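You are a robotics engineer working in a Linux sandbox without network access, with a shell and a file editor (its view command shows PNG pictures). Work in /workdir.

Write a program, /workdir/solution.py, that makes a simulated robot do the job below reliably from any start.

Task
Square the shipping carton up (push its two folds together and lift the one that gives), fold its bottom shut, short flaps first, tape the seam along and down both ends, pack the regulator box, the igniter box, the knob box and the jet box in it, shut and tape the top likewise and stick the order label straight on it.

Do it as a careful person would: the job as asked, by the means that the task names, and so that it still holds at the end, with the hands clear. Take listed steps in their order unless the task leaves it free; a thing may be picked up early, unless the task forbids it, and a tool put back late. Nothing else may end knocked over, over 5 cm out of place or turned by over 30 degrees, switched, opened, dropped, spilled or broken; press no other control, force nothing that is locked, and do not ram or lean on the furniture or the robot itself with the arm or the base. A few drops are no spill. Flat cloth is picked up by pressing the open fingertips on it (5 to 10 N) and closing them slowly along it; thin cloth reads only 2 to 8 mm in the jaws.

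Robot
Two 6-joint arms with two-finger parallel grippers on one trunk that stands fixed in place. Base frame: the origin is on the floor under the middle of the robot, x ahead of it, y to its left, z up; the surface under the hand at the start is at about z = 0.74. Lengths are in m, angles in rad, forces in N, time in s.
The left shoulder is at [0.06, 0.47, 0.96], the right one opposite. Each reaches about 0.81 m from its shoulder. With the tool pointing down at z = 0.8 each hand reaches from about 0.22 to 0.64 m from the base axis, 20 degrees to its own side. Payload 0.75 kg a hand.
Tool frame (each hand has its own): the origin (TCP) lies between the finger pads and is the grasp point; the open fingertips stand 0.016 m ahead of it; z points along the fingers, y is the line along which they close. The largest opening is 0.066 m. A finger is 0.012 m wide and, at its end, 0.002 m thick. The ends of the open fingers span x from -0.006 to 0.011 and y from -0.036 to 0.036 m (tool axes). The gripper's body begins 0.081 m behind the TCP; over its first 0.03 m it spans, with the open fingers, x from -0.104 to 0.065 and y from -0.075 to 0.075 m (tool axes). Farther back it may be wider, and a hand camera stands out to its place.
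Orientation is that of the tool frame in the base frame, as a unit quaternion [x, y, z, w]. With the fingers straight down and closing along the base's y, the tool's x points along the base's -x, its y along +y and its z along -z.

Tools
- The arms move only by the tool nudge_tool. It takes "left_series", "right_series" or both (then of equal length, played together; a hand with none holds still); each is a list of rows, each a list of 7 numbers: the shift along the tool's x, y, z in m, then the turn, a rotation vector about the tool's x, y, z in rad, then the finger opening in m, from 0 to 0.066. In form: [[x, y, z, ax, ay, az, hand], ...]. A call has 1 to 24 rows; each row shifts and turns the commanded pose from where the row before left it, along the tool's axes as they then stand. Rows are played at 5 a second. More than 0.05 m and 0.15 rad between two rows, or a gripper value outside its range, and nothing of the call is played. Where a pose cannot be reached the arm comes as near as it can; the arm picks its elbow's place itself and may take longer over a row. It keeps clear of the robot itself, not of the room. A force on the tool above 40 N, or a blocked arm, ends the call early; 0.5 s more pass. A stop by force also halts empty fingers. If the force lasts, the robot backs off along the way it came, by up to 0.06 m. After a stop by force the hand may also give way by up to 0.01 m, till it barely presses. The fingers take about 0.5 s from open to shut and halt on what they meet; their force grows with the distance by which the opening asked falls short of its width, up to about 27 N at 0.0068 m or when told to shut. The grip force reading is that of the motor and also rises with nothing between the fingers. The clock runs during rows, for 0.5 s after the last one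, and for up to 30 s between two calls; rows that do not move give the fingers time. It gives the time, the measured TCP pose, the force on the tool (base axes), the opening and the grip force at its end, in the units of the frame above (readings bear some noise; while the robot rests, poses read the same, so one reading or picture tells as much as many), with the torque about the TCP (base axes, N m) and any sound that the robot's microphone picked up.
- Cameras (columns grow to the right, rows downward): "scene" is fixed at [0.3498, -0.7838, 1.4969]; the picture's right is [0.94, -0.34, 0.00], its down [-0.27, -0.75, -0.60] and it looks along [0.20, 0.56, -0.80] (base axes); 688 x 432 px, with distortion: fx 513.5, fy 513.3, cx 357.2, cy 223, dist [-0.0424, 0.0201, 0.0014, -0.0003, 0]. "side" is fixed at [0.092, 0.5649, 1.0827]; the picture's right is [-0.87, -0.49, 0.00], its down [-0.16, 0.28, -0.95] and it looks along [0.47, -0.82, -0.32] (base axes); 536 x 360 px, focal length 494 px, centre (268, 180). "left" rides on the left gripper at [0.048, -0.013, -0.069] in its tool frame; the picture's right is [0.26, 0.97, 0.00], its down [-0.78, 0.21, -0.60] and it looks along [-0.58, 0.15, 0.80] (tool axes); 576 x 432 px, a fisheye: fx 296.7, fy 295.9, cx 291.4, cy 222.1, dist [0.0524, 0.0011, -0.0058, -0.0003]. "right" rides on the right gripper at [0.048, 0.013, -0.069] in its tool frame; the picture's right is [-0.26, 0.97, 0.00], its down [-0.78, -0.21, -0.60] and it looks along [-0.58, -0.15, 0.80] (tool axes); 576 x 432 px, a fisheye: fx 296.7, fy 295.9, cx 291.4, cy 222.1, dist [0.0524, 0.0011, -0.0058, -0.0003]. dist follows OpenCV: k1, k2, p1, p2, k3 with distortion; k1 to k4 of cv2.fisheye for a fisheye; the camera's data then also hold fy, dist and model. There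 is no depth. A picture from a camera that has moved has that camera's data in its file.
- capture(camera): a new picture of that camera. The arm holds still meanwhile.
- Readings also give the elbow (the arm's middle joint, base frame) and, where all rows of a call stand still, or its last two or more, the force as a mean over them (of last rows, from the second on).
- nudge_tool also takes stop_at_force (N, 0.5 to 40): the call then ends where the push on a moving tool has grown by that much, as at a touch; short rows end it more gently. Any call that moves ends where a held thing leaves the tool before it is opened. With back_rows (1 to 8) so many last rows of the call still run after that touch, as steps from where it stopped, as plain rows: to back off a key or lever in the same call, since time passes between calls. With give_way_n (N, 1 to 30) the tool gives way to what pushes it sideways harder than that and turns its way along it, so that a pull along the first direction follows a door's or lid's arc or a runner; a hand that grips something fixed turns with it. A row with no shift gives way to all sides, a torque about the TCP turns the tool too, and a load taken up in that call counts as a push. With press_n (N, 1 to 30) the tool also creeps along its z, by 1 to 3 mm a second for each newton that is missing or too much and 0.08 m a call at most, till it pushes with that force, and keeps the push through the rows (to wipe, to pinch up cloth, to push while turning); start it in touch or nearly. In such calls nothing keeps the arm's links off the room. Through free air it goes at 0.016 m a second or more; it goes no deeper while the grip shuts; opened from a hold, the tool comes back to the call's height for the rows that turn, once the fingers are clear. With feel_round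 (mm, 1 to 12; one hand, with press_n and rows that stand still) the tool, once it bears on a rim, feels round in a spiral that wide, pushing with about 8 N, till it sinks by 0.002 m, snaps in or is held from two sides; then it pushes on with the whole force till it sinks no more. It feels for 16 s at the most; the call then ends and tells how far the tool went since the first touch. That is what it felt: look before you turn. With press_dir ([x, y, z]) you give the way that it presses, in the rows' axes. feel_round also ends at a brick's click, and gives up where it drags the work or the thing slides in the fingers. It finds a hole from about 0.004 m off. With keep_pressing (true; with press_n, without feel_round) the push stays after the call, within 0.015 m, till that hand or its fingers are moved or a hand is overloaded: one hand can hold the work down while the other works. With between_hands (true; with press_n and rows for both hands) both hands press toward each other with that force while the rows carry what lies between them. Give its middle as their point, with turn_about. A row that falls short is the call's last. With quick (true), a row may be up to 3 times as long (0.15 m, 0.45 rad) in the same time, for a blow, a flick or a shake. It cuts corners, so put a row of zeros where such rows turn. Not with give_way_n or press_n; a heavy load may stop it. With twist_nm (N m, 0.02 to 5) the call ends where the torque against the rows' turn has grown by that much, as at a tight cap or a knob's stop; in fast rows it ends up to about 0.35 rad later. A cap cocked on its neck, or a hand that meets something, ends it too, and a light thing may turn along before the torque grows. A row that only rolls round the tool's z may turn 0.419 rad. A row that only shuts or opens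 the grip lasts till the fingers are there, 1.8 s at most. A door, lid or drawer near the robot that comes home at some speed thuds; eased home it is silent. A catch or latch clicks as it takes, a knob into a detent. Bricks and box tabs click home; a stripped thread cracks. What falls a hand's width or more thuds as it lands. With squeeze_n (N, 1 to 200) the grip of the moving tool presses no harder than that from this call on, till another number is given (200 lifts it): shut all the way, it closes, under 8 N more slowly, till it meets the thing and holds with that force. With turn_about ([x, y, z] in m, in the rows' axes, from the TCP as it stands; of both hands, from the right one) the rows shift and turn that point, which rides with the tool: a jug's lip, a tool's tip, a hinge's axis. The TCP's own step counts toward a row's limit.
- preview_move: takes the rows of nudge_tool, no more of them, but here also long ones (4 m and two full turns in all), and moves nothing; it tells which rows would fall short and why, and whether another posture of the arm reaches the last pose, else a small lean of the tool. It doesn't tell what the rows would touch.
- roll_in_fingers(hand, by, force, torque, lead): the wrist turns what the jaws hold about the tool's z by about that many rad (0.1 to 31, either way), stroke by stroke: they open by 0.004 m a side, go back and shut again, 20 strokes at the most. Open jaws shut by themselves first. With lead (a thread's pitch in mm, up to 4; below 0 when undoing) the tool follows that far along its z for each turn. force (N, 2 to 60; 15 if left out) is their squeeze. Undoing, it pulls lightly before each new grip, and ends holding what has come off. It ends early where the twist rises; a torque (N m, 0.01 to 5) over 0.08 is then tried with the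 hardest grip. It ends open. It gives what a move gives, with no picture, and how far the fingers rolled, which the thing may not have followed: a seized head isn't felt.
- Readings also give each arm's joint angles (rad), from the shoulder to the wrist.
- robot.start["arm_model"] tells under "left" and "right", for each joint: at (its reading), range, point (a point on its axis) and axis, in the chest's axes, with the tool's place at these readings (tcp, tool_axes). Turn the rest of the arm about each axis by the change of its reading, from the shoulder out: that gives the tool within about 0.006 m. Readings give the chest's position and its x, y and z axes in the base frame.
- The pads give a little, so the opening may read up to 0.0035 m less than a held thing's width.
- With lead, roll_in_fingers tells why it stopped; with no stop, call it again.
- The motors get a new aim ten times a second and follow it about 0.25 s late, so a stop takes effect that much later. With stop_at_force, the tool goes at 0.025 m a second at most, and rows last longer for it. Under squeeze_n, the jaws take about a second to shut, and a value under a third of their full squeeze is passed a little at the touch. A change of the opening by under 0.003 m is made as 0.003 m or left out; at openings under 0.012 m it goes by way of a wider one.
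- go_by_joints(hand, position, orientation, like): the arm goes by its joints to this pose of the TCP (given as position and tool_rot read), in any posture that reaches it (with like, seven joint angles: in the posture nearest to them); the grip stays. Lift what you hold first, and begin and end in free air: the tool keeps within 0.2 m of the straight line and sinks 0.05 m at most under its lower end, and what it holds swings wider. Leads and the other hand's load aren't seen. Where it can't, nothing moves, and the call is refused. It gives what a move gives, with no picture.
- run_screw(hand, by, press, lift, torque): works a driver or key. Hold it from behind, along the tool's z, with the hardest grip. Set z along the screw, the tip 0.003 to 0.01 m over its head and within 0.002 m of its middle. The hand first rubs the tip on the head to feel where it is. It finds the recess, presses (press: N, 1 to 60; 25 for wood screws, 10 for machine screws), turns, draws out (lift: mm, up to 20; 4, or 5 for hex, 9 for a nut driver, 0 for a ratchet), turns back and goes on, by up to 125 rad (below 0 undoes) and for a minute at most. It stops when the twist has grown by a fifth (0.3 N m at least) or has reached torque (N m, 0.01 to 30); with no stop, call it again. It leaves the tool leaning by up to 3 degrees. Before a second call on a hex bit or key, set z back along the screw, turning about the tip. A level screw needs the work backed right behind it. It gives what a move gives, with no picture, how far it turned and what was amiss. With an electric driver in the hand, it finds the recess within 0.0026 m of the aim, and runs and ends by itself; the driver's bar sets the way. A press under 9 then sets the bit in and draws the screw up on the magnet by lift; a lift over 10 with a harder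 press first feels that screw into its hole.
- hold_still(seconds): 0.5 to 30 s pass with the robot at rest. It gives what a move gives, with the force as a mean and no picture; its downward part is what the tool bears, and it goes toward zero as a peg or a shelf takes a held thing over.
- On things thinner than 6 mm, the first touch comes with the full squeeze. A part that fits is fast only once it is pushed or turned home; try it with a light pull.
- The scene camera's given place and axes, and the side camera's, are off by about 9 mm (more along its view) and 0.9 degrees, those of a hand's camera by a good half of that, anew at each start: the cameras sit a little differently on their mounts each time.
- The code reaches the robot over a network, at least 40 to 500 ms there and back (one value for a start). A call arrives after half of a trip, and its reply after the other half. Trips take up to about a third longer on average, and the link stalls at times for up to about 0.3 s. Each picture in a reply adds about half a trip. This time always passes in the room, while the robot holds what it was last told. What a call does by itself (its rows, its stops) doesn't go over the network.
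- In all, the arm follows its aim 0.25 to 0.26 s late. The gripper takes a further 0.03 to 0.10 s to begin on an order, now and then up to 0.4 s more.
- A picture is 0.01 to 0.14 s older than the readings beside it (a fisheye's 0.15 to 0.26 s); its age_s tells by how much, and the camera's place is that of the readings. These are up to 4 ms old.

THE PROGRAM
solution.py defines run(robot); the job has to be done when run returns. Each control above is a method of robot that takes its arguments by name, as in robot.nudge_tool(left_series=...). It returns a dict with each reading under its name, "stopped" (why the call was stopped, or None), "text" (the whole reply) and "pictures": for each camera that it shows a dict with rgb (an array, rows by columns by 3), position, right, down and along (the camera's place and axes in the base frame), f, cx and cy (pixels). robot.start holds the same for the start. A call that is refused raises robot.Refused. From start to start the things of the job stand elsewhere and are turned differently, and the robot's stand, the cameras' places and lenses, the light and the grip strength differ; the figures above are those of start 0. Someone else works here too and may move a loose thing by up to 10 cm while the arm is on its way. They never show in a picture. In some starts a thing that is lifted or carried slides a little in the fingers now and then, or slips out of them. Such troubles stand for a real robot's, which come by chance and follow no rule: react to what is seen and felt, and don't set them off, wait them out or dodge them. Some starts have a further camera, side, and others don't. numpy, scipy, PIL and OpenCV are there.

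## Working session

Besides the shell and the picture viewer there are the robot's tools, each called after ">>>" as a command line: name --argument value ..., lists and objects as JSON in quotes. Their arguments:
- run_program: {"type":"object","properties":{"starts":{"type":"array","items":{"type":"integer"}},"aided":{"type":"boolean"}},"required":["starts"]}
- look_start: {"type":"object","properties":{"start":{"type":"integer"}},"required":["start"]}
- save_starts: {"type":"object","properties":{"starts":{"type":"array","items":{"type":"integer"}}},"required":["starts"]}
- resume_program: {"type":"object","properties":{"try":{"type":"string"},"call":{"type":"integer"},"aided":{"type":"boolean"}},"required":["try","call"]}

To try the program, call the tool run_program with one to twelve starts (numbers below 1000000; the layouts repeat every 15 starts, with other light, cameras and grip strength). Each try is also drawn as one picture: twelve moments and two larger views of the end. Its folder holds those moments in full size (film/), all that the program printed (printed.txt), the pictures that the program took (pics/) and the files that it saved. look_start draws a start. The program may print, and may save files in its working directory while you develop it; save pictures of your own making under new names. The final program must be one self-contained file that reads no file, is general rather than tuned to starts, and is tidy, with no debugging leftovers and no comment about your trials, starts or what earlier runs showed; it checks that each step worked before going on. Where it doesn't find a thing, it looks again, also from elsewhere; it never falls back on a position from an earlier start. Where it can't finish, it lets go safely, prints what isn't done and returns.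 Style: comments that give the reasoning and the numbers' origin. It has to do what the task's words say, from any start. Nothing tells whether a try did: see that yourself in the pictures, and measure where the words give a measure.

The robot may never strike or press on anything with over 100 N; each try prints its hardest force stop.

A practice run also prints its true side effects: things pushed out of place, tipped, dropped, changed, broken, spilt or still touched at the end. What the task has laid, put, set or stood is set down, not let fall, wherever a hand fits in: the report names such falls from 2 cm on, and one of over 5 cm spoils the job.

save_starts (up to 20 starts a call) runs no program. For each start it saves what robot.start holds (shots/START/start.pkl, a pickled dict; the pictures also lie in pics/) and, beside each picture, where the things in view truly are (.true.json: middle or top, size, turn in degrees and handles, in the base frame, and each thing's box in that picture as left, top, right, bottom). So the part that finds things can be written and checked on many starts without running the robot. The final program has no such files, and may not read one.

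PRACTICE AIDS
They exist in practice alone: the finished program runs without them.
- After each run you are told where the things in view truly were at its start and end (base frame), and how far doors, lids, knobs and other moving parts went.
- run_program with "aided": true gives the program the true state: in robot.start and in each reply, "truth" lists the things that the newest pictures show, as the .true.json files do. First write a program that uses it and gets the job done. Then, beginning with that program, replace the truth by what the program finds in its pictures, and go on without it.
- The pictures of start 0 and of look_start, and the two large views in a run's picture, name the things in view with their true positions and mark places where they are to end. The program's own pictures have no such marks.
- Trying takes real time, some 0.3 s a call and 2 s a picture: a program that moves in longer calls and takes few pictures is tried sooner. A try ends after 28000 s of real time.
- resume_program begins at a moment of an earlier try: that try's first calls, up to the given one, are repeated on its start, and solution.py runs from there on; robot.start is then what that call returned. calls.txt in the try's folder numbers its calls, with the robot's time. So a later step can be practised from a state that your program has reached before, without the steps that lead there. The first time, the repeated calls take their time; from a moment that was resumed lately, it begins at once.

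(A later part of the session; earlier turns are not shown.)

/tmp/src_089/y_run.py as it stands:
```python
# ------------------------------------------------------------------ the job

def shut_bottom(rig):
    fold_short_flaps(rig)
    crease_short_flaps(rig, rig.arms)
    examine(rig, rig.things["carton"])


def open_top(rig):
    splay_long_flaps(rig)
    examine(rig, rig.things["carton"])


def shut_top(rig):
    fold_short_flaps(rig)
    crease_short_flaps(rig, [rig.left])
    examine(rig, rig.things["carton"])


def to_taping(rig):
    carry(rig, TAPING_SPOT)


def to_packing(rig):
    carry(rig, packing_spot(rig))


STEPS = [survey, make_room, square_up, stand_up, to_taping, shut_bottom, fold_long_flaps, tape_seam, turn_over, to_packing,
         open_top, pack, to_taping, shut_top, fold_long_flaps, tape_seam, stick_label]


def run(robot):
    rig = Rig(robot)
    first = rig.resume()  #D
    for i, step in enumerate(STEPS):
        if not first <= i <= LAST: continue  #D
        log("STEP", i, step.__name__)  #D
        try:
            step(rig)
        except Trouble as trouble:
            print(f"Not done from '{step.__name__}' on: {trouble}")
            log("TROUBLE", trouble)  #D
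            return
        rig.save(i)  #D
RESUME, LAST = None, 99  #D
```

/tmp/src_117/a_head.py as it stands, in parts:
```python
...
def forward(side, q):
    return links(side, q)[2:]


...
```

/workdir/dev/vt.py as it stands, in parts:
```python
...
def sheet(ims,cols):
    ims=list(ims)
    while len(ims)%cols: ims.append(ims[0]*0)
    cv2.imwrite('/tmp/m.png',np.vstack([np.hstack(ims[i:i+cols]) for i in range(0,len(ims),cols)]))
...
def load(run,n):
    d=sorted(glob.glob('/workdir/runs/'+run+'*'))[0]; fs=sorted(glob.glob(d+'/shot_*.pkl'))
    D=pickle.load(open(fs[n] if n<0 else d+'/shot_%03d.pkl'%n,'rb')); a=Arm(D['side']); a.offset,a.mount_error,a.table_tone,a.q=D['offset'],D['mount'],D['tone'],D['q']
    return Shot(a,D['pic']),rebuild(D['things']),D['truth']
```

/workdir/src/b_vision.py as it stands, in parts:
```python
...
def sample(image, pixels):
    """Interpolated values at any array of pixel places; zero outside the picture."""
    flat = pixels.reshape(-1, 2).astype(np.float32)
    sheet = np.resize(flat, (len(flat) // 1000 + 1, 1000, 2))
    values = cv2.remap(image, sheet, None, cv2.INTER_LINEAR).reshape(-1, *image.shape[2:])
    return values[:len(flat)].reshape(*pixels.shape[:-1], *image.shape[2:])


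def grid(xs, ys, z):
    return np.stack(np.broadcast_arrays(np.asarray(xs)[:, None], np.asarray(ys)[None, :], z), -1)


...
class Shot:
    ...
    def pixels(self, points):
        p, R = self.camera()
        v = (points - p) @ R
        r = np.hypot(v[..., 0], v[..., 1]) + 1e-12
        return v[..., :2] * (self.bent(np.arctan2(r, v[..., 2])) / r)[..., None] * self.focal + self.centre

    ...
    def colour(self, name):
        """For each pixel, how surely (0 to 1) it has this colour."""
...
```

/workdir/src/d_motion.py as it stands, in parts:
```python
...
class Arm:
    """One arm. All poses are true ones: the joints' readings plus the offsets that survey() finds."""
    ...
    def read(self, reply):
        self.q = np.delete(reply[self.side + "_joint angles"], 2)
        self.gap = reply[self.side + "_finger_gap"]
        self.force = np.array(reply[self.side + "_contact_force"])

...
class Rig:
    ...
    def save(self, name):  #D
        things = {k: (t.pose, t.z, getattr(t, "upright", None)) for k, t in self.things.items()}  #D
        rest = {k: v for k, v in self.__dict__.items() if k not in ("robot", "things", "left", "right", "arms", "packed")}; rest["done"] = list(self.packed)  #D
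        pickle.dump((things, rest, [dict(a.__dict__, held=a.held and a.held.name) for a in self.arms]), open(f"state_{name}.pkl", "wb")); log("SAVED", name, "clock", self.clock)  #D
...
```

```bash
cd /workdir && RUN=149_start1092 dev/lg "STEP|MISHAP|AGAIN|TROUBLE|packed|sides|blob|SAVED|in hand|park" 160 | tail -90; cat src/y_run.py
```

```text
SAVED 4 149_start1092 call 181
STEP 5 fold the short bottom flaps
SAVED 5 149_start1092 call 213
STEP 6 shut and tape the bottom
SAVED gun 149_start1092 call 244
SAVED 6 149_start1092 call 296
STEP 7 turn the carton over
SAVED 7 149_start1092 call 329
STEP 8 place it for packing
SAVED 8 149_start1092 call 343
STEP 9 open its top wide
SAVED 9 149_start1092 call 356
STEP 10 pack the regulator box
 in hand regulator box -2 1.1
 in hand regulator box -2 0.94
packed regulator box 0.59
SAVED 10 149_start1092 call 386
STEP 11 pack the igniter box
 in hand igniter box 2 1.17
 in hand igniter box 2 0.84
packed igniter box 0.63
SAVED 11 149_start1092 call 414
STEP 12 pack the knob box
 in hand knob box -2 0.95
 in hand knob box 0 0.88
packed knob box 0.16
packed knob box 0.12
 sides knob box [-30 -30 0]
 sides knob box [-30 -30 0]
 sides knob box [-30 -30 0]
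 blob 0.01 [0.365 0.265 0.77]
MISHAP the knob box is not to be seen
AGAIN pack the knob box
packed knob box 0.18
packed knob box 0.12
 sides knob box [-30 -30 0]
 sides knob box [-30 -30 0]
 sides knob box [-30 -30 0]
 blob 0.02 [0.37 0.265 0.77]
MISHAP the knob box is not to be seen
AGAIN pack the knob box
packed knob box 0.18
packed knob box 0.12
 sides knob box [-30 -30 0]
 sides knob box [-30 -30 0]
 sides knob box [-30 -30 0]
 blob 0.01 [0.37 0.265 0.77]
MISHAP the knob box is not to be seen
AGAIN pack the knob box
packed knob box 0.18
packed knob box 0.12
 sides knob box [-30 -30 0]
 sides knob box [-30 -30 0]
 sides knob box [-30 -30 0]
 blob 0.01 [0.365 0.26 0.77]
MISHAP the knob box is not to be seen
AGAIN pack the knob box
packed knob box 0.18
packed knob box 0.12
 sides knob box [-30 -30 0]
 sides knob box [-30 -30 0]
 sides knob box [-30 -30 0]
 blob 0.01 [0.37 0.265 0.77]
MISHAP the knob box is not to be seen
AGAIN pack the knob box
packed knob box 0.17
packed knob box 0.13
 sides knob box [-30 -30 0]
 sides knob box [-30 -30 0]
 sides knob box [-30 -30 0]
 blob 0.01 [0.365 0.26 0.77]
MISHAP the knob box is not to be seen
AGAIN pack the knob box
packed knob box 0.18
packed knob box 0.12
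 sides knob box [-30 -30 0]
 sides knob box [-30 -30 0]
 sides knob box [-30 -30 0]
 blob 0.01 [0.365 0.265 0.77]
MISHAP the knob box is not to be seen
AGAIN pack the knob box
packed knob box 0.21
SAVED 12 149_start1092 call 682
STEP 13 pack the jet box
 in hand jet box 0 1.04
 in hand jet box 2 0.82
packed jet box 0.73
SAVED 13 149_start1092 call 711
STEP 14 place it for taping again
SAVED 14 149_start1092 call 725
# ------------------------------------------------------------------ the job

def given(*functions, **arguments):
    """A step and its check, with the same arguments filled in."""
    return [partial(function, **arguments) for function in functions]


# Each step with the check that looks whether it has worked. A check also brings the things' poses up to date.
JOB = [("find the things", survey, lambda rig: rig.edge is not None),
       ("make room", make_room, has_room),
       ("square the carton", square_up, squared),
       ("stand it bottom up", stand_up, stands),
       ("place it for taping", *given(carry, stands_at, spot=taping_spot)),
       ("fold the short bottom flaps", shut_short_flaps, short_flaps_in),
       ("shut and tape the bottom", seal, sealed),
       ("turn the carton over", turn_over, is_upright),
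       ("place it for packing", *given(carry, stands_at, spot=packing_spot)),
       ("open its top wide", splay_long_flaps, long_flaps_out),
       *[(f"pack the {name}", *given(pack, packed, name=name)) for name in PACKING],
       ("place it for taping again", *given(carry, stands_at, spot=taping_spot)),
       ("fold the short top flaps", shut_short_flaps, short_flaps_in),
       ("shut and tape the top", seal, sealed),
       ("stick the label on", stick_label, labelled),
       ("put the tape gun back", return_gun, gun_at_home)]
ATTEMPTS = 8   # One thing may well slip or be moved several times over.


def attempt(rig, name, action):
    """What an action returns, or None after a mishap, from which the hands draw back."""
    try:
        return action(rig)
    except Trouble as trouble:
        print(f"Mishap in '{name}': {trouble}")
        log("MISHAP", trouble)  #D
        rig.back_off(*rig.arms)
        return None


def accomplish(rig, name, step, check):
    """Do a step until its check holds. Things may be moved or slip meanwhile, so a mishap only leads to a new look."""
    done = False
    for _ in range(ATTEMPTS):
        if done is not None:   # If the look itself went wrong, only that is repeated.
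            attempt(rig, name, step)
        done = attempt(rig, name, check)
        if done:
            return
        log("AGAIN", name); print("again:", name)  #D
    raise Trouble(f"it did not work in {ATTEMPTS} attempts")


def run(robot):
    """Do the job. Where a step cannot be done: say what is left, set down what is held and draw back."""
    rig = Rig(robot)
    first = rig.resume()  #D
    for i, entry in enumerate(JOB):
        if not first <= i <= LAST: continue  #D
        log("STEP", i, entry[0])  #D
        try:
            accomplish(rig, *entry)
        except (Trouble, robot.Refused) as trouble:
            print(f"Gave up: {trouble}. Not done:", "; ".join(name for name, _, _ in JOB[i:]))
            log("TROUBLE", trouble)  #D
            with suppress(Trouble, robot.Refused):
                rig.back_off(*rig.arms)
            return
        rig.save(i)  #D
    rig.rest(*rig.arms)
RESUME, LAST = None, 99  #D
```

```bash
cd /workdir && grep -h "^packed" runs/1[0-4]*/log.txt 2>/dev/null | awk '{print $2, $4}' | sort -k1,1 -k2,2n | awk '{a[$1]=a[$1]" "$2} END{for(k in a) print k":"a[k]}' | cut -c1-900; sed -n 440,452p runs/149_start1092/calls.txt; ls runs/149_start1092/pics | sed -n 1,400p | tr '\n' ' ' | cut -c1-2500; cat src/b_vision.py
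```

```text
jet: 0.0 0.0 0.0 0.0 0.0 0.0 0.43 0.55 0.65 0.69 0.7 0.7 0.71 0.72 0.72 0.72 0.72 0.73 0.73 0.73 0.73 0.73 0.73 0.73 0.73 0.73 0.74 0.74 0.74 0.74 0.75 0.75 0.75 0.75 0.75 0.75 0.75 0.75 0.75 0.75 0.75 0.75 0.75 0.75 0.75 0.76 0.76 0.76 0.76 0.76 0.76 0.76 0.77 0.77 0.77 0.77 0.77 0.77 0.77 0.77 0.77 0.77 0.77 0.77 0.77 0.77 0.78 0.78 0.78 0.78 0.78 0.78 0.78 0.78 0.78 0.78 0.78 0.78 0.78 0.78 0.78 0.78 0.78 0.78 0.78 0.78 0.79 0.79 0.79 0.79 0.79 0.79 0.79 0.79 0.79 0.79 0.79 0.79 0.8 0.8 0.8 0.8 0.8 0.8 0.8 0.8 0.8 0.81 0.81 0.81 0.81 0.81 0.82 0.82 0.82 0.82 0.82 0.83 0.84 0.84 0.84 0.88
regulator: 0.0 0.0 0.0 0.0 0.0 0.0 0.0 0.0 0.0 0.0 0.0 0.0 0.0 0.0 0.0 0.0 0.0 0.0 0.0 0.0 0.0 0.0 0.0 0.0 0.0 0.0 0.0 0.0 0.0 0.0 0.0 0.0 0.0 0.0 0.0 0.0 0.0 0.0 0.0 0.0 0.52 0.55 0.56 0.56 0.57 0.58 0.59 0.59 0.59 0.61 0.61 0.61 0.62 0.62 0.62 0.62 0.62 0.62 0.63 0.63 0.63 0.63 0.63 0.64 0.64 0.64 0.65 0.65 0.65 0.65 0.65 0.65 0.65 0.65 0.65 0.65 0.65 0.65 0.65 0.65 0.66 0.66 0.66 0.66 0.66 0.66 0.66 0.66 0.66 0.66 0.66 0.66 0.66 0.66 0.66 0.67 0.67 0.67 0.67 0.67 0.67 0.67 0.67 0.67 0.67 0.67 0.67 0.67 0.67 0.67 0.67 0.67 0.67 0.67 0.67 0.67 0.68 0.68 0.68 0.68 0.68 0.68 0.68 0.68 0.68 0.68 0.68 0.68 0.69 0.69 0.69 0.69 0.69 0.69 0.69 0.69 0.69 0.69 0.69 0.69 0.69 0.69 0.69 0.69 0.69 0.7 0.7 0.7 0.7 0.7 0.7 0.7 0.71 0.71 0.71 0.71 0.71 0.71 0.72 0.72
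knob: 0.0 0.0 0.0 0.0 0.0 0.0 0.0 0.0 0.0 0.0 0.0 0.0 0.0 0.12 0.12 0.12 0.12 0.12 0.12 0.13 0.16 0.17 0.18 0.18 0.18 0.18 0.18 0.21 0.21 0.22 0.25 0.25 0.25 0.28 0.29 0.29 0.3 0.3 0.3 0.3 0.3 0.31 0.32 0.32 0.32 0.33 0.33 0.34 0.34 0.34 0.34 0.34 0.34 0.34 0.35 0.35 0.35 0.35 0.36 0.36 0.36 0.36 0.36 0.36 0.36 0.36 0.36 0.36 0.36 0.36 0.37 0.37 0.37 0.37 0.37 0.37 0.37 0.37 0.37 0.37 0.38 0.38 0.38 0.38 0.38 0.38 0.38 0.38 0.38 0.38 0.38 0.38 0.38 0.38 0.38 0.38 0.38 0.38 0.38 0.38 0.39 0.39 0.39 0.39 0.39 0.39 0.39 0.39 0.39 0.39 0.39 0.39 0.39 0.39 0.4 0.4 0.4 0.4 0.4 0.4 0.41 0.41 0.41 0.41 0.41 0.41 0.41 0.41 0.42 0.42 0.42 0.42 0.42 0.43 0.43 0.43 0.43 0.44 0.45 0.46 0.46 0.47 0.47 0.55
igniter: 0.0 0.0 0.0 0.0 0.0 0.0 0.0 0.0 0.0 0.0 0.0 0.0 0.0 0.0 0.0 0.0 0.0 0.0 0.0 0.0 0.0 0.45 0.46 0.46 0.47 0.48 0.49 0.5 0.5 0.5 0.51 0.51 0.51 0.51 0.51 0.52 0.52 0.52 0.52 0.53 0.53 0.53 0.53 0.53 0.53 0.54 0.54 0.54 0.54 0.54 0.54 0.54 0.54 0.54 0.55 0.55 0.55 0.55 0.55 0.55 0.55 0.55 0.55 0.56 0.56 0.56 0.56 0.56 0.56 0.57 0.57 0.57 0.57 0.57 0.57 0.57 0.58 0.58 0.58 0.58 0.58 0.58 0.58 0.58 0.58 0.58 0.58 0.59 0.59 0.59 0.59 0.59 0.59 0.59 0.59 0.59 0.59 0.59 0.59 0.59 0.59 0.59 0.59 0.6 0.6 0.6 0.6 0.6 0.6 0.6 0.6 0.6 0.6 0.6 0.61 0.61 0.61 0.61 0.61 0.61 0.61 0.61 0.61 0.62 0.62 0.62 0.62 0.62 0.62 0.63 0.63 0.63 0.63 0.64 0.64 0.64 0.64 0.65 0.68 0.68
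440 1089.8 s nudge_tool
441 1091.2 s hold_still
442 1091.7 s capture
443 1095.2 s nudge_tool
444 1096.6 s hold_still
445 1097.0 s capture
446 1099.0 s nudge_tool
447 1100.5 s hold_still
448 1101.0 s capture
449 1104.0 s nudge_tool
450 1105.4 s hold_still
451 1105.8 s capture
452 1108.3 s nudge_tool
000_left.json 000_left.png 000_right.json 000_right.png 000_scene.json 000_scene.png 000_side.json 000_side.png 007_right.json 007_right.png 011_right.json 011_right.png 015_right.json 015_right.png 019_right.json 019_right.png 023_right.json 023_right.png 027_right.json 027_right.png 031_right.json 031_right.png 037_left.json 037_left.png 041_left.json 041_left.png 045_left.json 045_left.png 049_left.json 049_left.png 053_left.json 053_left.png 058_left.json 058_left.png 062_left.json 062_left.png 068_left.json 068_left.png 075_left.json 075_left.png 083_left.json 083_left.png 091_left.json 091_left.png 095_left.json 095_left.png 102_left.json 102_left.png 109_left.json 109_left.png 117_left.json 117_left.png 121_left.json 121_left.png 126_left.json 126_left.png 133_left.json 133_left.png 140_left.json 140_left.png 144_left.json 144_left.png 147_left.json 147_left.png 150_right.json 150_right.png 160_right.json 160_right.png 187_left.json 187_left.png 190_right.json 190_right.png 203_left.json 203_left.png 206_right.json 206_right.png 218_left.json 218_left.png 222_right.json 222_right.png 247_left.json 247_left.png 250_right.json 250_right.png 253_left.json 253_left.png 257_right.json 257_right.png 271_right.json 271_right.png 275_right.json 275_right.png 279_right.json 279_right.png 295_left.json 295_left.png 336_left.json 336_left.png 341_right.json 341_right.png 344_left.json 344_left.png 347_right.json 347_right.png 358_left.json 358_left.png 362_right.json 362_right.png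 379_left.json 379_left.png 382_right.json 382_right.png 393_left.json 393_left.png 397_right.json 397_right.png 407_left.json 407_left.png 410_right.json 410_right.png 415_left.json 415_left.png 420_left.json 420_left.png 426_left.json 426_left.png 436_left.json 436_left.png 439_right.json 439_right.png 442_left.json 442_left.png 446_left.json 446_left.png 451_left.json 451_left.png 456_left.json 456_left.png 465_left.json 465_left.png 468_right.json 468_right.png 471_left.json 471_left.png 475_left.json 475_left.png 481_left.json 481_left.png 488_left.json 488_left.png 496_left.json 496_left.png 499_right.json 499_right.png 502_left.json 502_left.png 505_left.json 505_left.png 508_left.json 508_left.png 511_left.json 511_left.png 514_left.json 514_left.png 517_left.json 517_left.png 531_left.json 531_left.png 534_right.json 534_right.png 537_left.json 537_left.png 540_left.json 540_left.png 543_left.json 543_left.png 546_left.json 546_left.png 549_left.json 549_left.png 552_left.jso
# ------------------------------------------------------------------ vision
# Only the hand cameras are used: they can be put wherever the view is good.
# Each thing is a model of known size whose outline is fitted to colour edges.

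def soft(x):
    return 1 / (1 + np.exp(-np.clip(x, -30, 30)))


def tones(rgb):
    """Log ratios R/G and G/B, which shade leaves alone, and the log brightness."""
    c = np.log(rgb + 4)
    return np.stack([c[..., 0] - c[..., 1], c[..., 1] - c[..., 2], c.max(-1)], -1)


def sample(image, pixels):
    """Interpolated values at any array of pixel places; zero outside the picture."""
    flat = pixels.reshape(-1, 2).astype(np.float32)
    sheet = np.resize(flat, (len(flat) // 1000 + 1, 1000, 2))
    values = cv2.remap(image, sheet, None, cv2.INTER_LINEAR).reshape(-1, *image.shape[2:])
    return values[:len(flat)].reshape(*pixels.shape[:-1], *image.shape[2:])


def grid(xs, ys, z):
    return np.stack(np.broadcast_arrays(np.asarray(xs)[:, None], np.asarray(ys)[None, :], z), -1)


# Colours as log ratios (R/G, G/B) less those of the table top, which takes out the
# light and the camera's cast, each with the distance it may stray off that hue.
COLOURS = {"card": (0.18, 0.16, 0.07), "tape": (0.37, 0.70, 0.13), "paper": (-0.05, -0.18, 0.07),
           "blue": (-0.22, -0.50, 0.12), "red": (0.65, 0.07, 0.13), "green": (-0.36, 0.09, 0.12),
           "yellow": (0.12, 0.58, 0.10)}


class Shot:
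    """A picture from a hand's fisheye camera, with the joint angles it was taken at."""

    def __init__(self, arm, picture):
        self.arm, self.q = arm, arm.q.copy()
        self.focal = np.array([picture["f"], picture["fy"]])
        self.centre = np.array([picture["cx"], picture["cy"]])
        self.dist = picture["dist"]
        U, _, V = np.linalg.svd(np.column_stack([picture[k] for k in ("right", "down", "along")]))
        p, R = forward(arm.side, self.q)
        self.mount = R.T @ (picture["position"] - p), R.T @ U @ V
        self.slack = np.zeros(3)
        self.rgb = cv2.GaussianBlur(picture["rgb"].astype(np.float32), (0, 0), 0.8)
        tone = tones(cv2.GaussianBlur(self.rgb, (0, 0), 0.8))
        self.tone = tone - self.table_tone(tone).astype(np.float32)
        self.brighten(0)

    def brighten(self, by):
        """Raise the log brightness, and tell what is lit: the robot has less than 0.4 of the table's brightness."""
        self.tone[..., 2] += by
        self.lit, self.maps = soft((self.tone[..., 2] + 0.9) / 0.08), {}

    def table_tone(self, tone):
        """Tone of the table top, the brightest yellowish surface in the working area."""
        seen = sample(tone, self.pixels(grid(np.arange(0.31, 0.62, 0.005), np.arange(-0.6, 0.25, 0.005), TABLE)))
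        seen = seen[seen[..., 2] > 3.5]   # Darker than 30 of 255, a pixel's hue is mere grain.
        known = self.arm.table_tone
        if known is not None:
            seen = seen[np.linalg.norm(seen[:, :2] - known[:2], axis=1) < 0.1]
            if len(seen) < 300:
                return np.append(known[:2], np.percentile(tone[..., 2], 95))
        if not len(seen):
            raise Trouble("the table is not in view")
        green = seen[:, 2] - np.maximum(seen[:, 0], 0)
        found = np.median(seen[green >= np.percentile(green, 85 if known is None else 50)], axis=0)
        if known is None:
            self.arm.table_tone = found
        return found

    def camera(self):
        """True place and axes of the camera, by the arm's calibration."""
        p, R = forward(self.arm.side, self.q + self.arm.offset)
        error = self.arm.mount_error
        return p + R @ (self.mount[0] + error[3:]), rot(self.slack) @ R @ rot(error[:3]) @ self.mount[1]

    def bent(self, angle):
        """The fisheye law of cv2.fisheye; beyond 85 degrees its polynomial no longer holds."""
        k, a = self.dist, np.minimum(angle**2, 2.2)
        return angle * (1 + a * (k[0] + a * (k[1] + a * (k[2] + a * k[3]))))

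    def pixels(self, points):
        p, R = self.camera()
        v = (points - p) @ R
        r = np.hypot(v[..., 0], v[..., 1]) + 1e-12
        return v[..., :2] * (self.bent(np.arctan2(r, v[..., 2])) / r)[..., None] * self.focal + self.centre

    def rays(self, pixels):
        m = (pixels - self.centre) / self.focal
        r = np.linalg.norm(m, axis=-1, keepdims=True) + 1e-12
        angles = np.linspace(0, 1.6, 200)
        a = np.interp(r, self.bent(angles), angles)
        return np.concatenate([m / r * np.sin(a), np.cos(a)], -1) @ self.camera()[1].T

    def colour(self, name):
        """For each pixel, how surely (0 to 1) it has this colour."""
        if name not in self.maps:
            a, b, bright = np.moveaxis(self.tone, -1, 0)
            if name == "table":
                like = soft((0.07 - np.hypot(a, b)) / 0.012) * soft((bright + 0.7) / 0.08)
            else:
                ca, cb, stray = COLOURS[name]
                size = np.hypot(ca, cb)
                along, off = (a * ca + b * cb) / size**2, np.abs(a * cb - b * ca) / size
                floor = {"paper": -0.45, "tape": -1.8}.get(name, -1.3)   # the least log brightness that it has in shade
                like = (soft((along - 0.5) / 0.1) * soft((stray * (1 + 0.5 * np.maximum(along, 0)) - off) / 0.015)
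                        * soft((bright - floor) / 0.08))
            self.maps[name] = like.astype(np.float32)
        return self.maps[name]

    def share(self, name, points):
        """Of those points that the robot does not hide: the share with this colour, and their count."""
        pixels = self.pixels(points)
        seen = sample(self.lit, pixels) > 0.5
        return (sample(self.colour(name), pixels)[seen] > 0.5).mean() if seen.any() else 0.0, seen.sum()

    def silhouette(self, rim):
        """The mask of all faces, given by the pixels along their edges."""
        mask = np.zeros(self.lit.shape, np.uint8)
        for face in np.round(np.clip(rim, -2000, 2000) * 8).astype(np.int32):
            cv2.fillPoly(mask, [face.reshape(-1, 2)], 255, shift=3)
        return cv2.morphologyEx(mask, cv2.MORPH_CLOSE, np.ones((9, 9)))   # The slots between flaps do not show.

    def outline(self, thing, pose=None):
        """Which of a thing's edge points lie on its outline here, their pixels and outward normals."""
        rim = self.pixels(thing.rim(pose))
        mask = self.silhouette(rim)
        along = np.gradient(rim, axis=2)
        normal = (along / (np.linalg.norm(along, axis=-1, keepdims=True) + 1e-9))[..., ::-1] * [1, -1]
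        ahead, behind = sample(mask, rim + 2 * normal) > 127, sample(mask, rim - 2 * normal) > 127
        good = (ahead != behind) & (rim > 4).all(-1) & (rim < np.array(mask.shape[::-1]) - 5).all(-1)
        good[:, :, [0, -1]] = False
        index, rim = np.flatnonzero(good), rim.reshape(-1, 2)
        index = index[np.unique(np.round(rim[index] / 4), axis=0, return_index=True)[1]]
        return index, rim[index], np.where(ahead[..., None], -normal, normal).reshape(-1, 2)[index]

    def straddle(self, thing, width, pose=None):
        """Points (2, n, 3) that lie 'width' inside and outside a thing's outline; 60 pairs at the most."""
        index, pixels, normals = self.outline(thing, pose)
        thin = slice(None, None, len(index) // 60 + 1)
        points = thing.rim(pose).reshape(-1, 3)[index[thin]]
        out = self.rays(pixels[thin] + normals[thin]) - self.rays(pixels[thin])
        out *= width / np.linalg.norm(out, axis=1, keepdims=True)
        return np.array([points - out, points + out])

    def contrast(self, thing, pairs):
        """For sets of such points: the share of pairs with the thing's colour inside and another outside."""
        if pairs.shape[2] < 8:
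            return np.zeros(len(pairs))
        pixels, own = self.pixels(pairs), self.colour(thing.colour)
        other = (1 - own) * (1 if thing.colour == "paper" else self.lit)
        return (sample(own, pixels[:, 0]) * sample(other, pixels[:, 1])).sum(1) / max(pairs.shape[2], 30)

    def overlaps(self, thing, poses):
        """For poses of a convex thing: how well (0 to 1) its silhouette matches the hull of the patch of its colour
        that the middle one touches."""
        masks = [self.silhouette(self.pixels(thing.rim(pose))) > 0 for pose in poses]
        patches = cv2.connectedComponents(np.uint8(self.colour(thing.colour) > 0.5))[1]
        touched = np.flatnonzero(np.bincount(patches[masks[len(masks) // 2]])[1:] > 200) + 1
        hull = np.zeros(patches.shape, np.uint8)
        if len(touched):
            cv2.fillConvexPoly(hull, cv2.convexHull(cv2.findNonZero(np.uint8(np.isin(patches, touched)))), 1)
        return np.array([(hull & mask).sum() / (hull | mask).sum() for mask in masks])

    def edges(self, thing, pixels, normals, reach):
        """Along each normal: the offset in pixels at which the thing's colour ends, and how clearly."""
        steps, rows = np.arange(-reach - 5, reach + 6), np.arange(len(pixels))
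        line = pixels[:, None] + normals[:, None] * steps[:, None]
        own, rgb = sample(self.colour(thing.colour), line), sample(self.rgb, line)

        def mean(values, first, last):
            return np.mean([values[:, 5 + d:6 + d + 2 * reach] for d in range(first, last + 1)], axis=0)

        jump = mean(rgb, -3, -2) - mean(rgb, 2, 3)
        size = np.linalg.norm(jump, axis=-1)
        score = mean(own, -4, -2) * (1 - mean(own, 2, 5)) * size / (size + 10) * (1 - 0.3 * (steps[5:-5] / reach)**2)
        if thing.colour != "paper":  # An edge against black is a finger, except on the black label feeder.
            score *= mean(sample(self.lit, line), 3, 5)
        best = score.argmax(1)
        profile = np.einsum("nkc,nc->nk", rgb[rows[:, None], best[:, None] + np.arange(1, 10)], jump[rows, best])
        slope = np.maximum(-np.diff(profile), 0)**3 + 1e-9
        return steps[5 + best] + slope @ (np.arange(8) - 3.5) / slope.sum(1), score[rows, best]


class Thing:
    """A model made of flat faces. Its pose is x, y, a heading in degrees and any further shape values."""

    def __init__(self, name, colour, shape, pose, z=TABLE, detail=12, swing=40, bulk=np.zeros((0, 4, 3)), heart=None):
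        self.name, self.colour, self.shape, self.z, self.detail = name, colour, shape, z, detail
        self.pose, self.swing = np.array(pose, float), swing   # swing: how far a search tries other headings
        self.bulk, self.heart = bulk, heart   # parts of other colours; where its own is densest, if not in the middle

    @property
    def centre(self):
        return level(self.pose, self.z)

    @property
    def axes(self):
        return turn(Z, self.pose[2])

    def altered(self, index, values):
        """A copy with some values of the pose changed."""
        other = copy.copy(self)
        other.pose = self.pose.copy()
        other.pose[index] = values
        return other

    def faces(self, pose=None):
        pose = self.pose if pose is None else pose
        return self.shape(*pose[3:]) @ turn(Z, pose[2]).T + level(pose, self.z)

    def solid(self):
        return np.concatenate([self.faces(), self.bulk @ self.axes.T + self.centre])

    def rim(self, pose=None):
        faces, s = self.faces(pose), np.linspace(0, 1, self.detail)[:, None]
        return faces[:, :, None] * (1 - s) + np.roll(faces, -1, 1)[:, :, None] * s


def seek(shots, thing, spot, heart, step):
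    """Try poses that put a thing's heart within five steps of a spot, and keep the one with the best contrast."""
    radius = np.linalg.norm((thing.shape(*thing.pose[3:]) - heart)[..., :2], axis=-1).max()
    shifts = grid(np.arange(-5, 6) * step, np.arange(-5, 6) * step, 0).reshape(-1, 1, 1, 3)
    best = 0, thing.pose
    turns = int(np.radians(thing.swing) * radius / step) + 1   # so many that its far end moves by a step each time
    for course in thing.pose[2] + np.linspace(-1, 1, 2 * turns + 1) * thing.swing:
        pose = np.array([*(spot - turn(Z, course) @ heart)[:2], course, *thing.pose[3:]])
        score = sum(shot.contrast(thing, shot.straddle(thing, 0.8 * step, pose) + shifts) for shot in shots)
        if score.max() > best[0]:
            best = score.max(), pose + np.pad(shifts[score.argmax(), 0, 0, :2], (0, len(pose) - 2))
    thing.pose = best[1]


def align(shot, things):
    """Turn a camera whose arm is not yet calibrated (it may be 7 degrees off) onto the known things."""
    place, axes = shot.camera()
    tilts = np.radians(np.arange(-7, 7.1))
    turns = np.array(list(product(tilts, tilts, tilts[1::2]))) @ axes.T
    matrices = Rotation.from_rotvec(turns).as_matrix()[:, None]
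    score = 0
    for thing in things:
        pairs = shot.straddle(thing, 0.016 * np.linalg.norm(thing.centre - place))   # about one step of 1 degree wide
        score = score + shot.contrast(thing, place + (pairs - place) @ matrices)
    if np.max(score) > 0.3:
        shot.slack[:] = turns[score.argmax()]
    return np.max(score) > 0.3


def adjust(pairs, unknowns, reaches=(8, 4, 3)):
    """Move the unknowns until each thing's outline lies on the edges in its shots.

    pairs: (shot, thing). unknowns: (array to change in place, its likely value, its spread).
    reaches: how many pixels far the edges are sought in each round of least squares.
    Returns for each pair the count of points that fit and the count that the robot does not hide."""
    slots = [(array, i, np.broadcast_to(likely, array.shape)[i], np.broadcast_to(spread, array.shape)[i])
             for array, likely, spread in unknowns for i in range(len(array))]
    for reach in reaches:
        rows, misfit, tally = [np.eye(len(slots))], [[(a[i] - likely) / spread for a, i, likely, spread in slots]], []
        for shot, thing in pairs:
            index, pixels, normals = shot.outline(thing)
            if len(index) < 8:
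                tally.append((0, 0))
                continue
            offset, clear = shot.edges(thing, pixels, normals, reach)
            fits = (clear > 0.2) & (np.abs(offset) < 2)
            tally.append((fits.sum(), (fits | (sample(shot.lit, pixels - 3 * normals) > 0.5)).sum()))
            # Errors of neighbouring points go together, so each counts as good to 3 pixels only.
            weight = np.sqrt(clear * (clear > 0.2) / (1 + (3 * offset / reach)**2)) / 3
            slopes = np.zeros((len(index), len(slots)))
            for j, (array, i, _, spread) in enumerate(slots):
                if any(array is a for a in (thing.pose, shot.slack, shot.arm.offset, shot.arm.mount_error)):
                    array[i] += 1e-3 * spread
                    slopes[:, j] = ((shot.pixels(thing.rim().reshape(-1, 3)[index]) - pixels) * normals).sum(1) / 1e-3
                    array[i] -= 1e-3 * spread
            rows.append(slopes * weight[:, None])
            misfit.append(-offset * weight)
        change = np.linalg.lstsq(np.vstack(rows), -np.concatenate(misfit), rcond=None)[0]
        for (array, i, _, spread), d in zip(slots, change):
            array[i] += d * spread
    return np.array(tally)


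def loose(thing):
    """A thing's pose as an unknown for adjust(), hardly tied to its present value."""
    return thing.pose, thing.pose.copy(), [0.03, 0.03, 15, 4, 6, 6, 6, 6][:len(thing.pose)]


def refine(shots, thing, reaches=(8, 4, 3)):
    """Fit a thing's pose. Returns the share of its visible outline that fits, and how many points do."""
    fits, shown = adjust([(shot, thing) for shot in shots], [loose(thing)], reaches).sum(0)
    return fits / max(shown, 1), fits


def find(shots, thing, zone):
    """Look for a thing anywhere in a zone (x from, to, y from, to): where its colour is densest,
    the outline is tried. Returns what refine() gives for the best place."""
    faces = thing.shape(*thing.pose[3:])
    low, high = faces.min((0, 1)), faces.max((0, 1))
    size, start = (high - low)[:2].min(), thing.pose.copy()
    heart = (low + high) / 2 if thing.heart is None else thing.heart
    points = grid(np.arange(*zone[:2], 0.005), np.arange(*zone[2:], 0.005), thing.z + heart[2])
    votes = sum(sample(shot.colour(thing.colour), shot.pixels(points)) for shot in shots)
    votes = cv2.GaussianBlur(votes, (0, 0), 0.35 * size / 0.005, borderType=cv2.BORDER_CONSTANT)
    best = (0, 0), start
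    for _ in range(3):
        peak = points.reshape(-1, 3)[votes.argmax()]
        if votes.max() < 0.08 or best[0][0] > 0.7:
            break
        votes[np.linalg.norm(points - peak, axis=-1) < 0.6 * size] = 0
        thing.pose, step = start.copy(), np.clip(size / 16, 0.004, 0.012)
        seek(shots, thing, peak, heart, step)
        fit = refine(shots, thing, (12, 8, 4, 3) if step > 0.006 else (6, 4, 3))
        best = max(best, (fit, thing.pose.copy()), key=lambda b: b[0][0] * b[0][1])
    thing.pose = best[1]
    return best[0]


def calibrate(shots, things, slack):
    """Fit the arms' joint offsets, their cameras' mounts and the things' poses to all shots at once.

    The spreads are the robot's stated errors. Each shot may turn by 'slack' (rad) on its own account."""
    arms = list(dict.fromkeys(shot.arm for shot in shots))
    unknowns = ([(arm.offset, 0, np.radians([0.7, 0.5, 0.5, 2.5, 2.5, 2.5])) for arm in arms]
                + [(arm.mount_error, 0, [0.008] * 3 + [0.0035] * 3) for arm in arms]
                + [(shot.slack, 0, slack) for shot in shots if slack] + [loose(thing) for thing in things])
    tally = adjust(list(product(shots, things)), unknowns, (10, 6) if slack > 0.005 else (5, 3))
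    return tally.reshape(len(shots), -1, 2)
```

```bash
cd /workdir && grep -n "capture" runs/149_start1092/calls.txt | sed -n '60,72p'; cat dev/vt.py; python3 - <<'E'
from PIL import Image
ims=[Image.open(f'/workdir/runs/149_start1092/pics/{n}_left.png').convert('RGB') for n in (436,442,446,451)]
w,h=ims[0].size
S=Image.new('RGB',(2*w,2*h))
for i,im in enumerate(ims): S.paste(im,((i%2)*w,(i//2)*h))
S.save('/tmp/m.png')
E
```

```text
381:381 963.0 s capture
384:384 968.6 s capture
387:387 974.0 s capture
391:391 984.5 s capture
396:396 993.1 s capture
401:401 1003.9 s capture
409:409 1022.7 s capture
412:412 1028.5 s capture
415:415 1033.9 s capture
419:419 1043.7 s capture
425:425 1053.6 s capture
431:431 1065.9 s capture
439:439 1086.0 s capture
"""offline helpers"""
import sys,json,os,glob
for f in sorted(glob.glob('/workdir/src/[a-y]_*.py')): exec(compile(open(f).read(),f,'exec'))
def log(*a):
    if VERB: print(*a)
VERB=False
def shot(arm,q,pic): arm.q=np.array(q); return Shot(arm,pic)
def draw(s,things,sc=0.48):
    im=np.clip(s.rgb[...,::-1],0,255).astype(np.uint8).copy()
    for t in things:
        i,px,nr=s.outline(t)
        if len(i)<8: continue
        off,cl=s.edges(t,px,nr,3)
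        for a,g in zip(px,(cl>0.2)&(np.abs(off)<2)): cv2.circle(im,tuple(a.round().astype(int)),1,(0,255,0) if g else (255,0,255),-1)
    return cv2.resize(im,None,fx=sc,fy=sc,interpolation=cv2.INTER_AREA)
def sheet(ims,cols):
    ims=list(ims)
    while len(ims)%cols: ims.append(ims[0]*0)
    cv2.imwrite('/tmp/m.png',np.vstack([np.hstack(ims[i:i+cols]) for i in range(0,len(ims),cols)]))
def true_pose(T,t):
    k={'label':'order label','tape gun':'red tape gun'}.get(t.name,t.name); v=T[k]; yaw=v['yaw']+(90 if 'box' in k or 'label' in k else 0)
    return np.array([*v['centre'][:2],yaw])
def err(T,t):
    e=t.pose[:3]-true_pose(T,t); e[2]=wrap(e[2],90 if t.name=='knob box' else 180); return (e*[1000,1000,1]).round(1)
class Replay:
    """gives a run's stored shots in turn"""
    def __init__(s,run):
        s.files=sorted(glob.glob(f'/workdir/runs/{run}/shot_*.pkl')); s.things={}; s.left,s.right=s.arms=Arm('left'),Arm('right'); s.T={}; s.shots=[]
    def rest(s,*a): pass
    def view(s,arm,*a):
        d=pickle.load(open(s.files.pop(0),'rb')); s.T.update(d['truth']); s.shots.append(shot(arm,d['q'],d['pic'])); return s.shots[-1]
def load(run,n):
    d=sorted(glob.glob('/workdir/runs/'+run+'*'))[0]; fs=sorted(glob.glob(d+'/shot_*.pkl'))
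    D=pickle.load(open(fs[n] if n<0 else d+'/shot_%03d.pkl'%n,'rb')); a=Arm(D['side']); a.offset,a.mount_error,a.table_tone,a.q=D['offset'],D['mount'],D['tone'],D['q']
    return Shot(a,D['pic']),rebuild(D['things']),D['truth']
```

View /tmp/m.png

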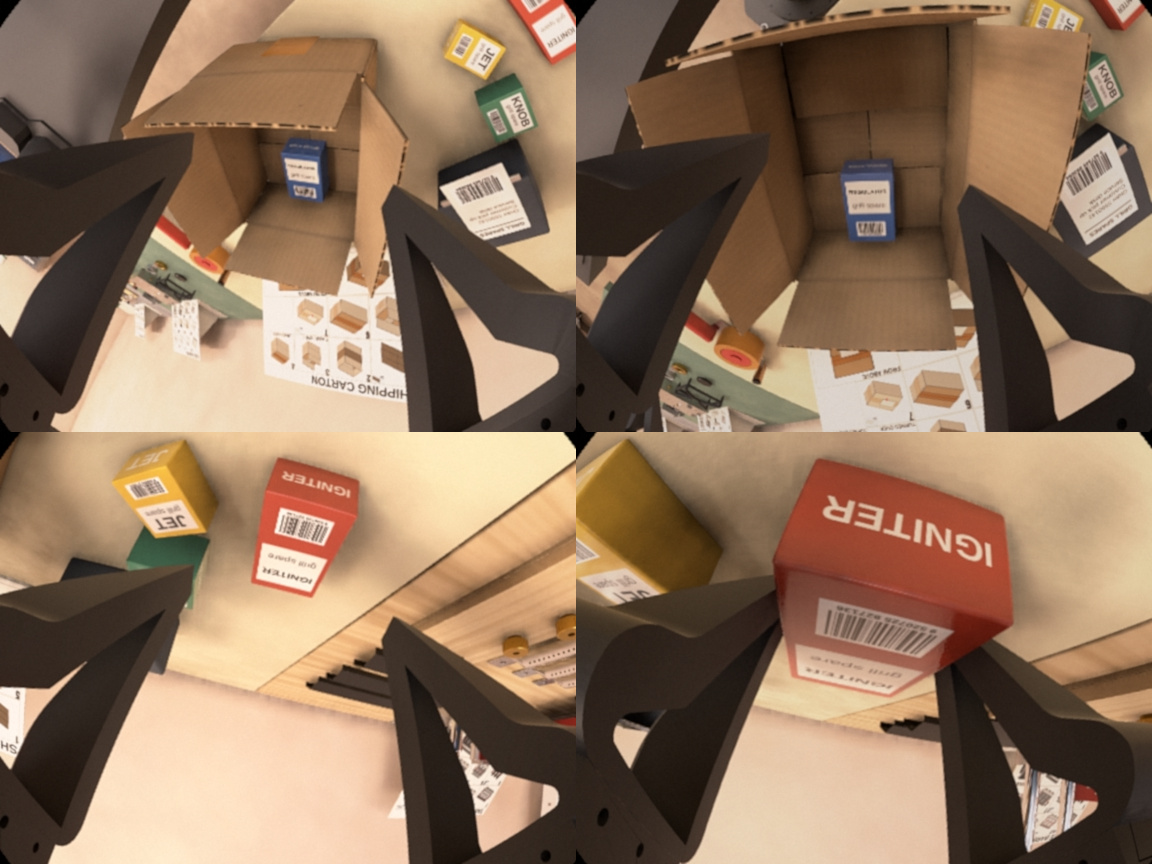

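```bash
cd /workdir && ls runs/149_start1092/shot_*.pkl | wc -l; cat > /tmp/k.py <<'E'
exec(open('/workdir/dev/vt.py').read())
import pickle
fs=sorted(glob.glob('/workdir/runs/149_start1092/shot_*.pkl'))
for f in fs:
    D=pickle.load(open(f,'rb'))
    T=D['truth']
    n=int(f[-7:-4])
    if n>55 and n<100:
        a=Arm(D['side']); p,R=forward(D['side'],D['q'])
        print(n,D['side'],np.round(p,3),list(D['things'].keys()) if isinstance(D['things'],dict) else '')
E
python3 /tmp/k.py | cut -c1-150
```

```text
138
56 right [ 0.33  -0.209  1.026] ['regulator box', 'carton', 'tape gun', 'label', 'igniter box', 'jet box', 'knob box']
57 left [0.324 0.268 0.868] ['regulator box', 'carton', 'tape gun', 'label', 'igniter box', 'jet box', 'knob box']
58 left [0.33  0.233 0.777] ['regulator box', 'carton', 'tape gun', 'label', 'igniter box', 'jet box', 'knob box']
59 left [ 0.417 -0.057  0.992] ['regulator box', 'carton', 'tape gun', 'label', 'igniter box', 'jet box', 'knob box']
60 left [0.324 0.144 1.029] ['regulator box', 'carton', 'tape gun', 'label', 'igniter box', 'jet box', 'knob box']
61 right [ 0.33  -0.213  1.021] ['regulator box', 'carton', 'tape gun', 'label', 'igniter box', 'jet box', 'knob box']
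62 left [0.354 0.027 0.994] ['regulator box', 'carton', 'tape gun', 'label', 'igniter box', 'jet box', 'knob box']
63 left [0.349 0.267 0.847] ['carton', 'tape gun', 'label', 'igniter box', 'jet box', 'knob box']
64 left [0.403 0.276 0.765] ['carton', 'tape gun', 'label', 'igniter box', 'jet box', 'knob box']
65 left [ 0.415 -0.056  0.984] ['carton', 'tape gun', 'label', 'igniter box', 'jet box', 'knob box']
66 left [0.324 0.146 1.03 ] ['carton', 'tape gun', 'label', 'igniter box', 'jet box', 'knob box']
67 right [ 0.33  -0.213  1.028] ['carton', 'tape gun', 'label', 'igniter box', 'jet box', 'knob box']
68 left [0.352 0.026 0.995] ['carton', 'tape gun', 'label', 'igniter box', 'jet box', 'knob box']
69 left [0.457 0.196 0.871] ['carton', 'tape gun', 'label', 'jet box', 'knob box']
70 left [0.485 0.196 0.776] ['carton', 'tape gun', 'label', 'jet box', 'knob box']
71 left [ 0.379 -0.026  0.998] ['carton', 'tape gun', 'label', 'jet box', 'knob box']
72 left [0.322 0.145 1.031] ['carton', 'tape gun', 'label', 'jet box', 'knob box']
73 right [ 0.332 -0.211  1.024] ['carton', 'tape gun', 'label', 'jet box', 'knob box']
74 left [0.353 0.027 0.997] ['carton', 'tape gun', 'label', 'jet box', 'knob box']
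75 left [0.318 0.013 1.025] ['carton', 'tape gun', 'label', 'jet box', 'knob box']
76 left [0.424 0.223 0.993] ['carton', 'tape gun', 'label', 'jet box', 'knob box']
77 left [0.359 0.195 0.957] ['carton', 'tape gun', 'label', 'jet box', 'knob box']
78 left [0.49  0.309 0.936] ['carton', 'tape gun', 'label', 'jet box', 'knob box']
79 left [0.451 0.226 1.062] ['carton', 'tape gun', 'label', 'jet box', 'knob box']
80 left [0.319 0.143 1.023] ['carton', 'tape gun', 'label', 'jet box', 'knob box']
81 right [ 0.327 -0.21   1.022] ['carton', 'tape gun', 'label', 'jet box', 'knob box']
82 left [0.355 0.025 0.997] ['carton', 'tape gun', 'label', 'jet box', 'knob box']
83 left [0.318 0.014 1.031] ['carton', 'tape gun', 'label', 'jet box', 'knob box']
84 left [0.421 0.227 0.989] ['carton', 'tape gun', 'label', 'jet box', 'knob box']
85 left [0.359 0.191 0.958] ['carton', 'tape gun', 'label', 'jet box', 'knob box']
86 left [0.492 0.312 0.933] ['carton', 'tape gun', 'label', 'jet box', 'knob box']
87 left [0.449 0.223 1.069] ['carton', 'tape gun', 'label', 'jet box', 'knob box']
88 left [0.324 0.145 1.024] ['carton', 'tape gun', 'label', 'jet box', 'knob box']
89 right [ 0.328 -0.213  1.023] ['carton', 'tape gun', 'label', 'jet box', 'knob box']
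90 left [0.352 0.025 0.997] ['carton', 'tape gun', 'label', 'jet box', 'knob box']
91 left [0.319 0.015 1.028] ['carton', 'tape gun', 'label', 'jet box', 'knob box']
92 left [0.422 0.226 0.999] ['carton', 'tape gun', 'label', 'jet box', 'knob box']
93 left [0.36  0.192 0.954] ['carton', 'tape gun', 'label', 'jet box', 'knob box']
94 left [0.49  0.31  0.934] ['carton', 'tape gun', 'label', 'jet box', 'knob box']
95 left [0.448 0.223 1.065] ['carton', 'tape gun', 'label', 'jet box', 'knob box']
96 left [0.322 0.144 1.025] ['carton', 'tape gun', 'label', 'jet box', 'knob box']
97 right [ 0.33  -0.213  1.027] ['carton', 'tape gun', 'label', 'jet box', 'knob box']
98 left [0.354 0.025 0.996] ['carton', 'tape gun', 'label', 'jet box', 'knob box']
99 left [0.32  0.017 1.03 ] ['carton', 'tape gun', 'label', 'jet box', 'knob box']
```

```bash
cd /workdir && cat > /tmp/k.py <<'E'
exec(open('/workdir/dev/vt.py').read())
ims=[]
for n in (74,75):
    s,th,T=load('149_start1092',n)
    ims.append(np.clip(s.rgb[...,::-1],0,255).astype(np.uint8))
    ims.append(cv2.cvtColor((s.colour('green')*255).astype(np.uint8),cv2.COLOR_GRAY2BGR))
    print(T.get('knob box'))
    c=np.array(T['knob box']['centre'])
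    px=s.pixels(grid(c[0]+np.arange(-.02,.0201,.005),c[1]+np.arange(-.02,.0201,.005),c[2]+0.02))
    print(np.round(sample(s.tone,px).reshape(-1,3)[::5],2).tolist())
sheet(ims,2)
E
python3 /tmp/k.py | cut -c1-700
```

```text
NoneTraceback (most recent call last):
  File "/tmp/k.py", line 8, in <module>
    c=np.array(T['knob box']['centre'])
               ~^^^^^^^^^^^^
KeyError: 'knob box'
```

View /tmp/m.png

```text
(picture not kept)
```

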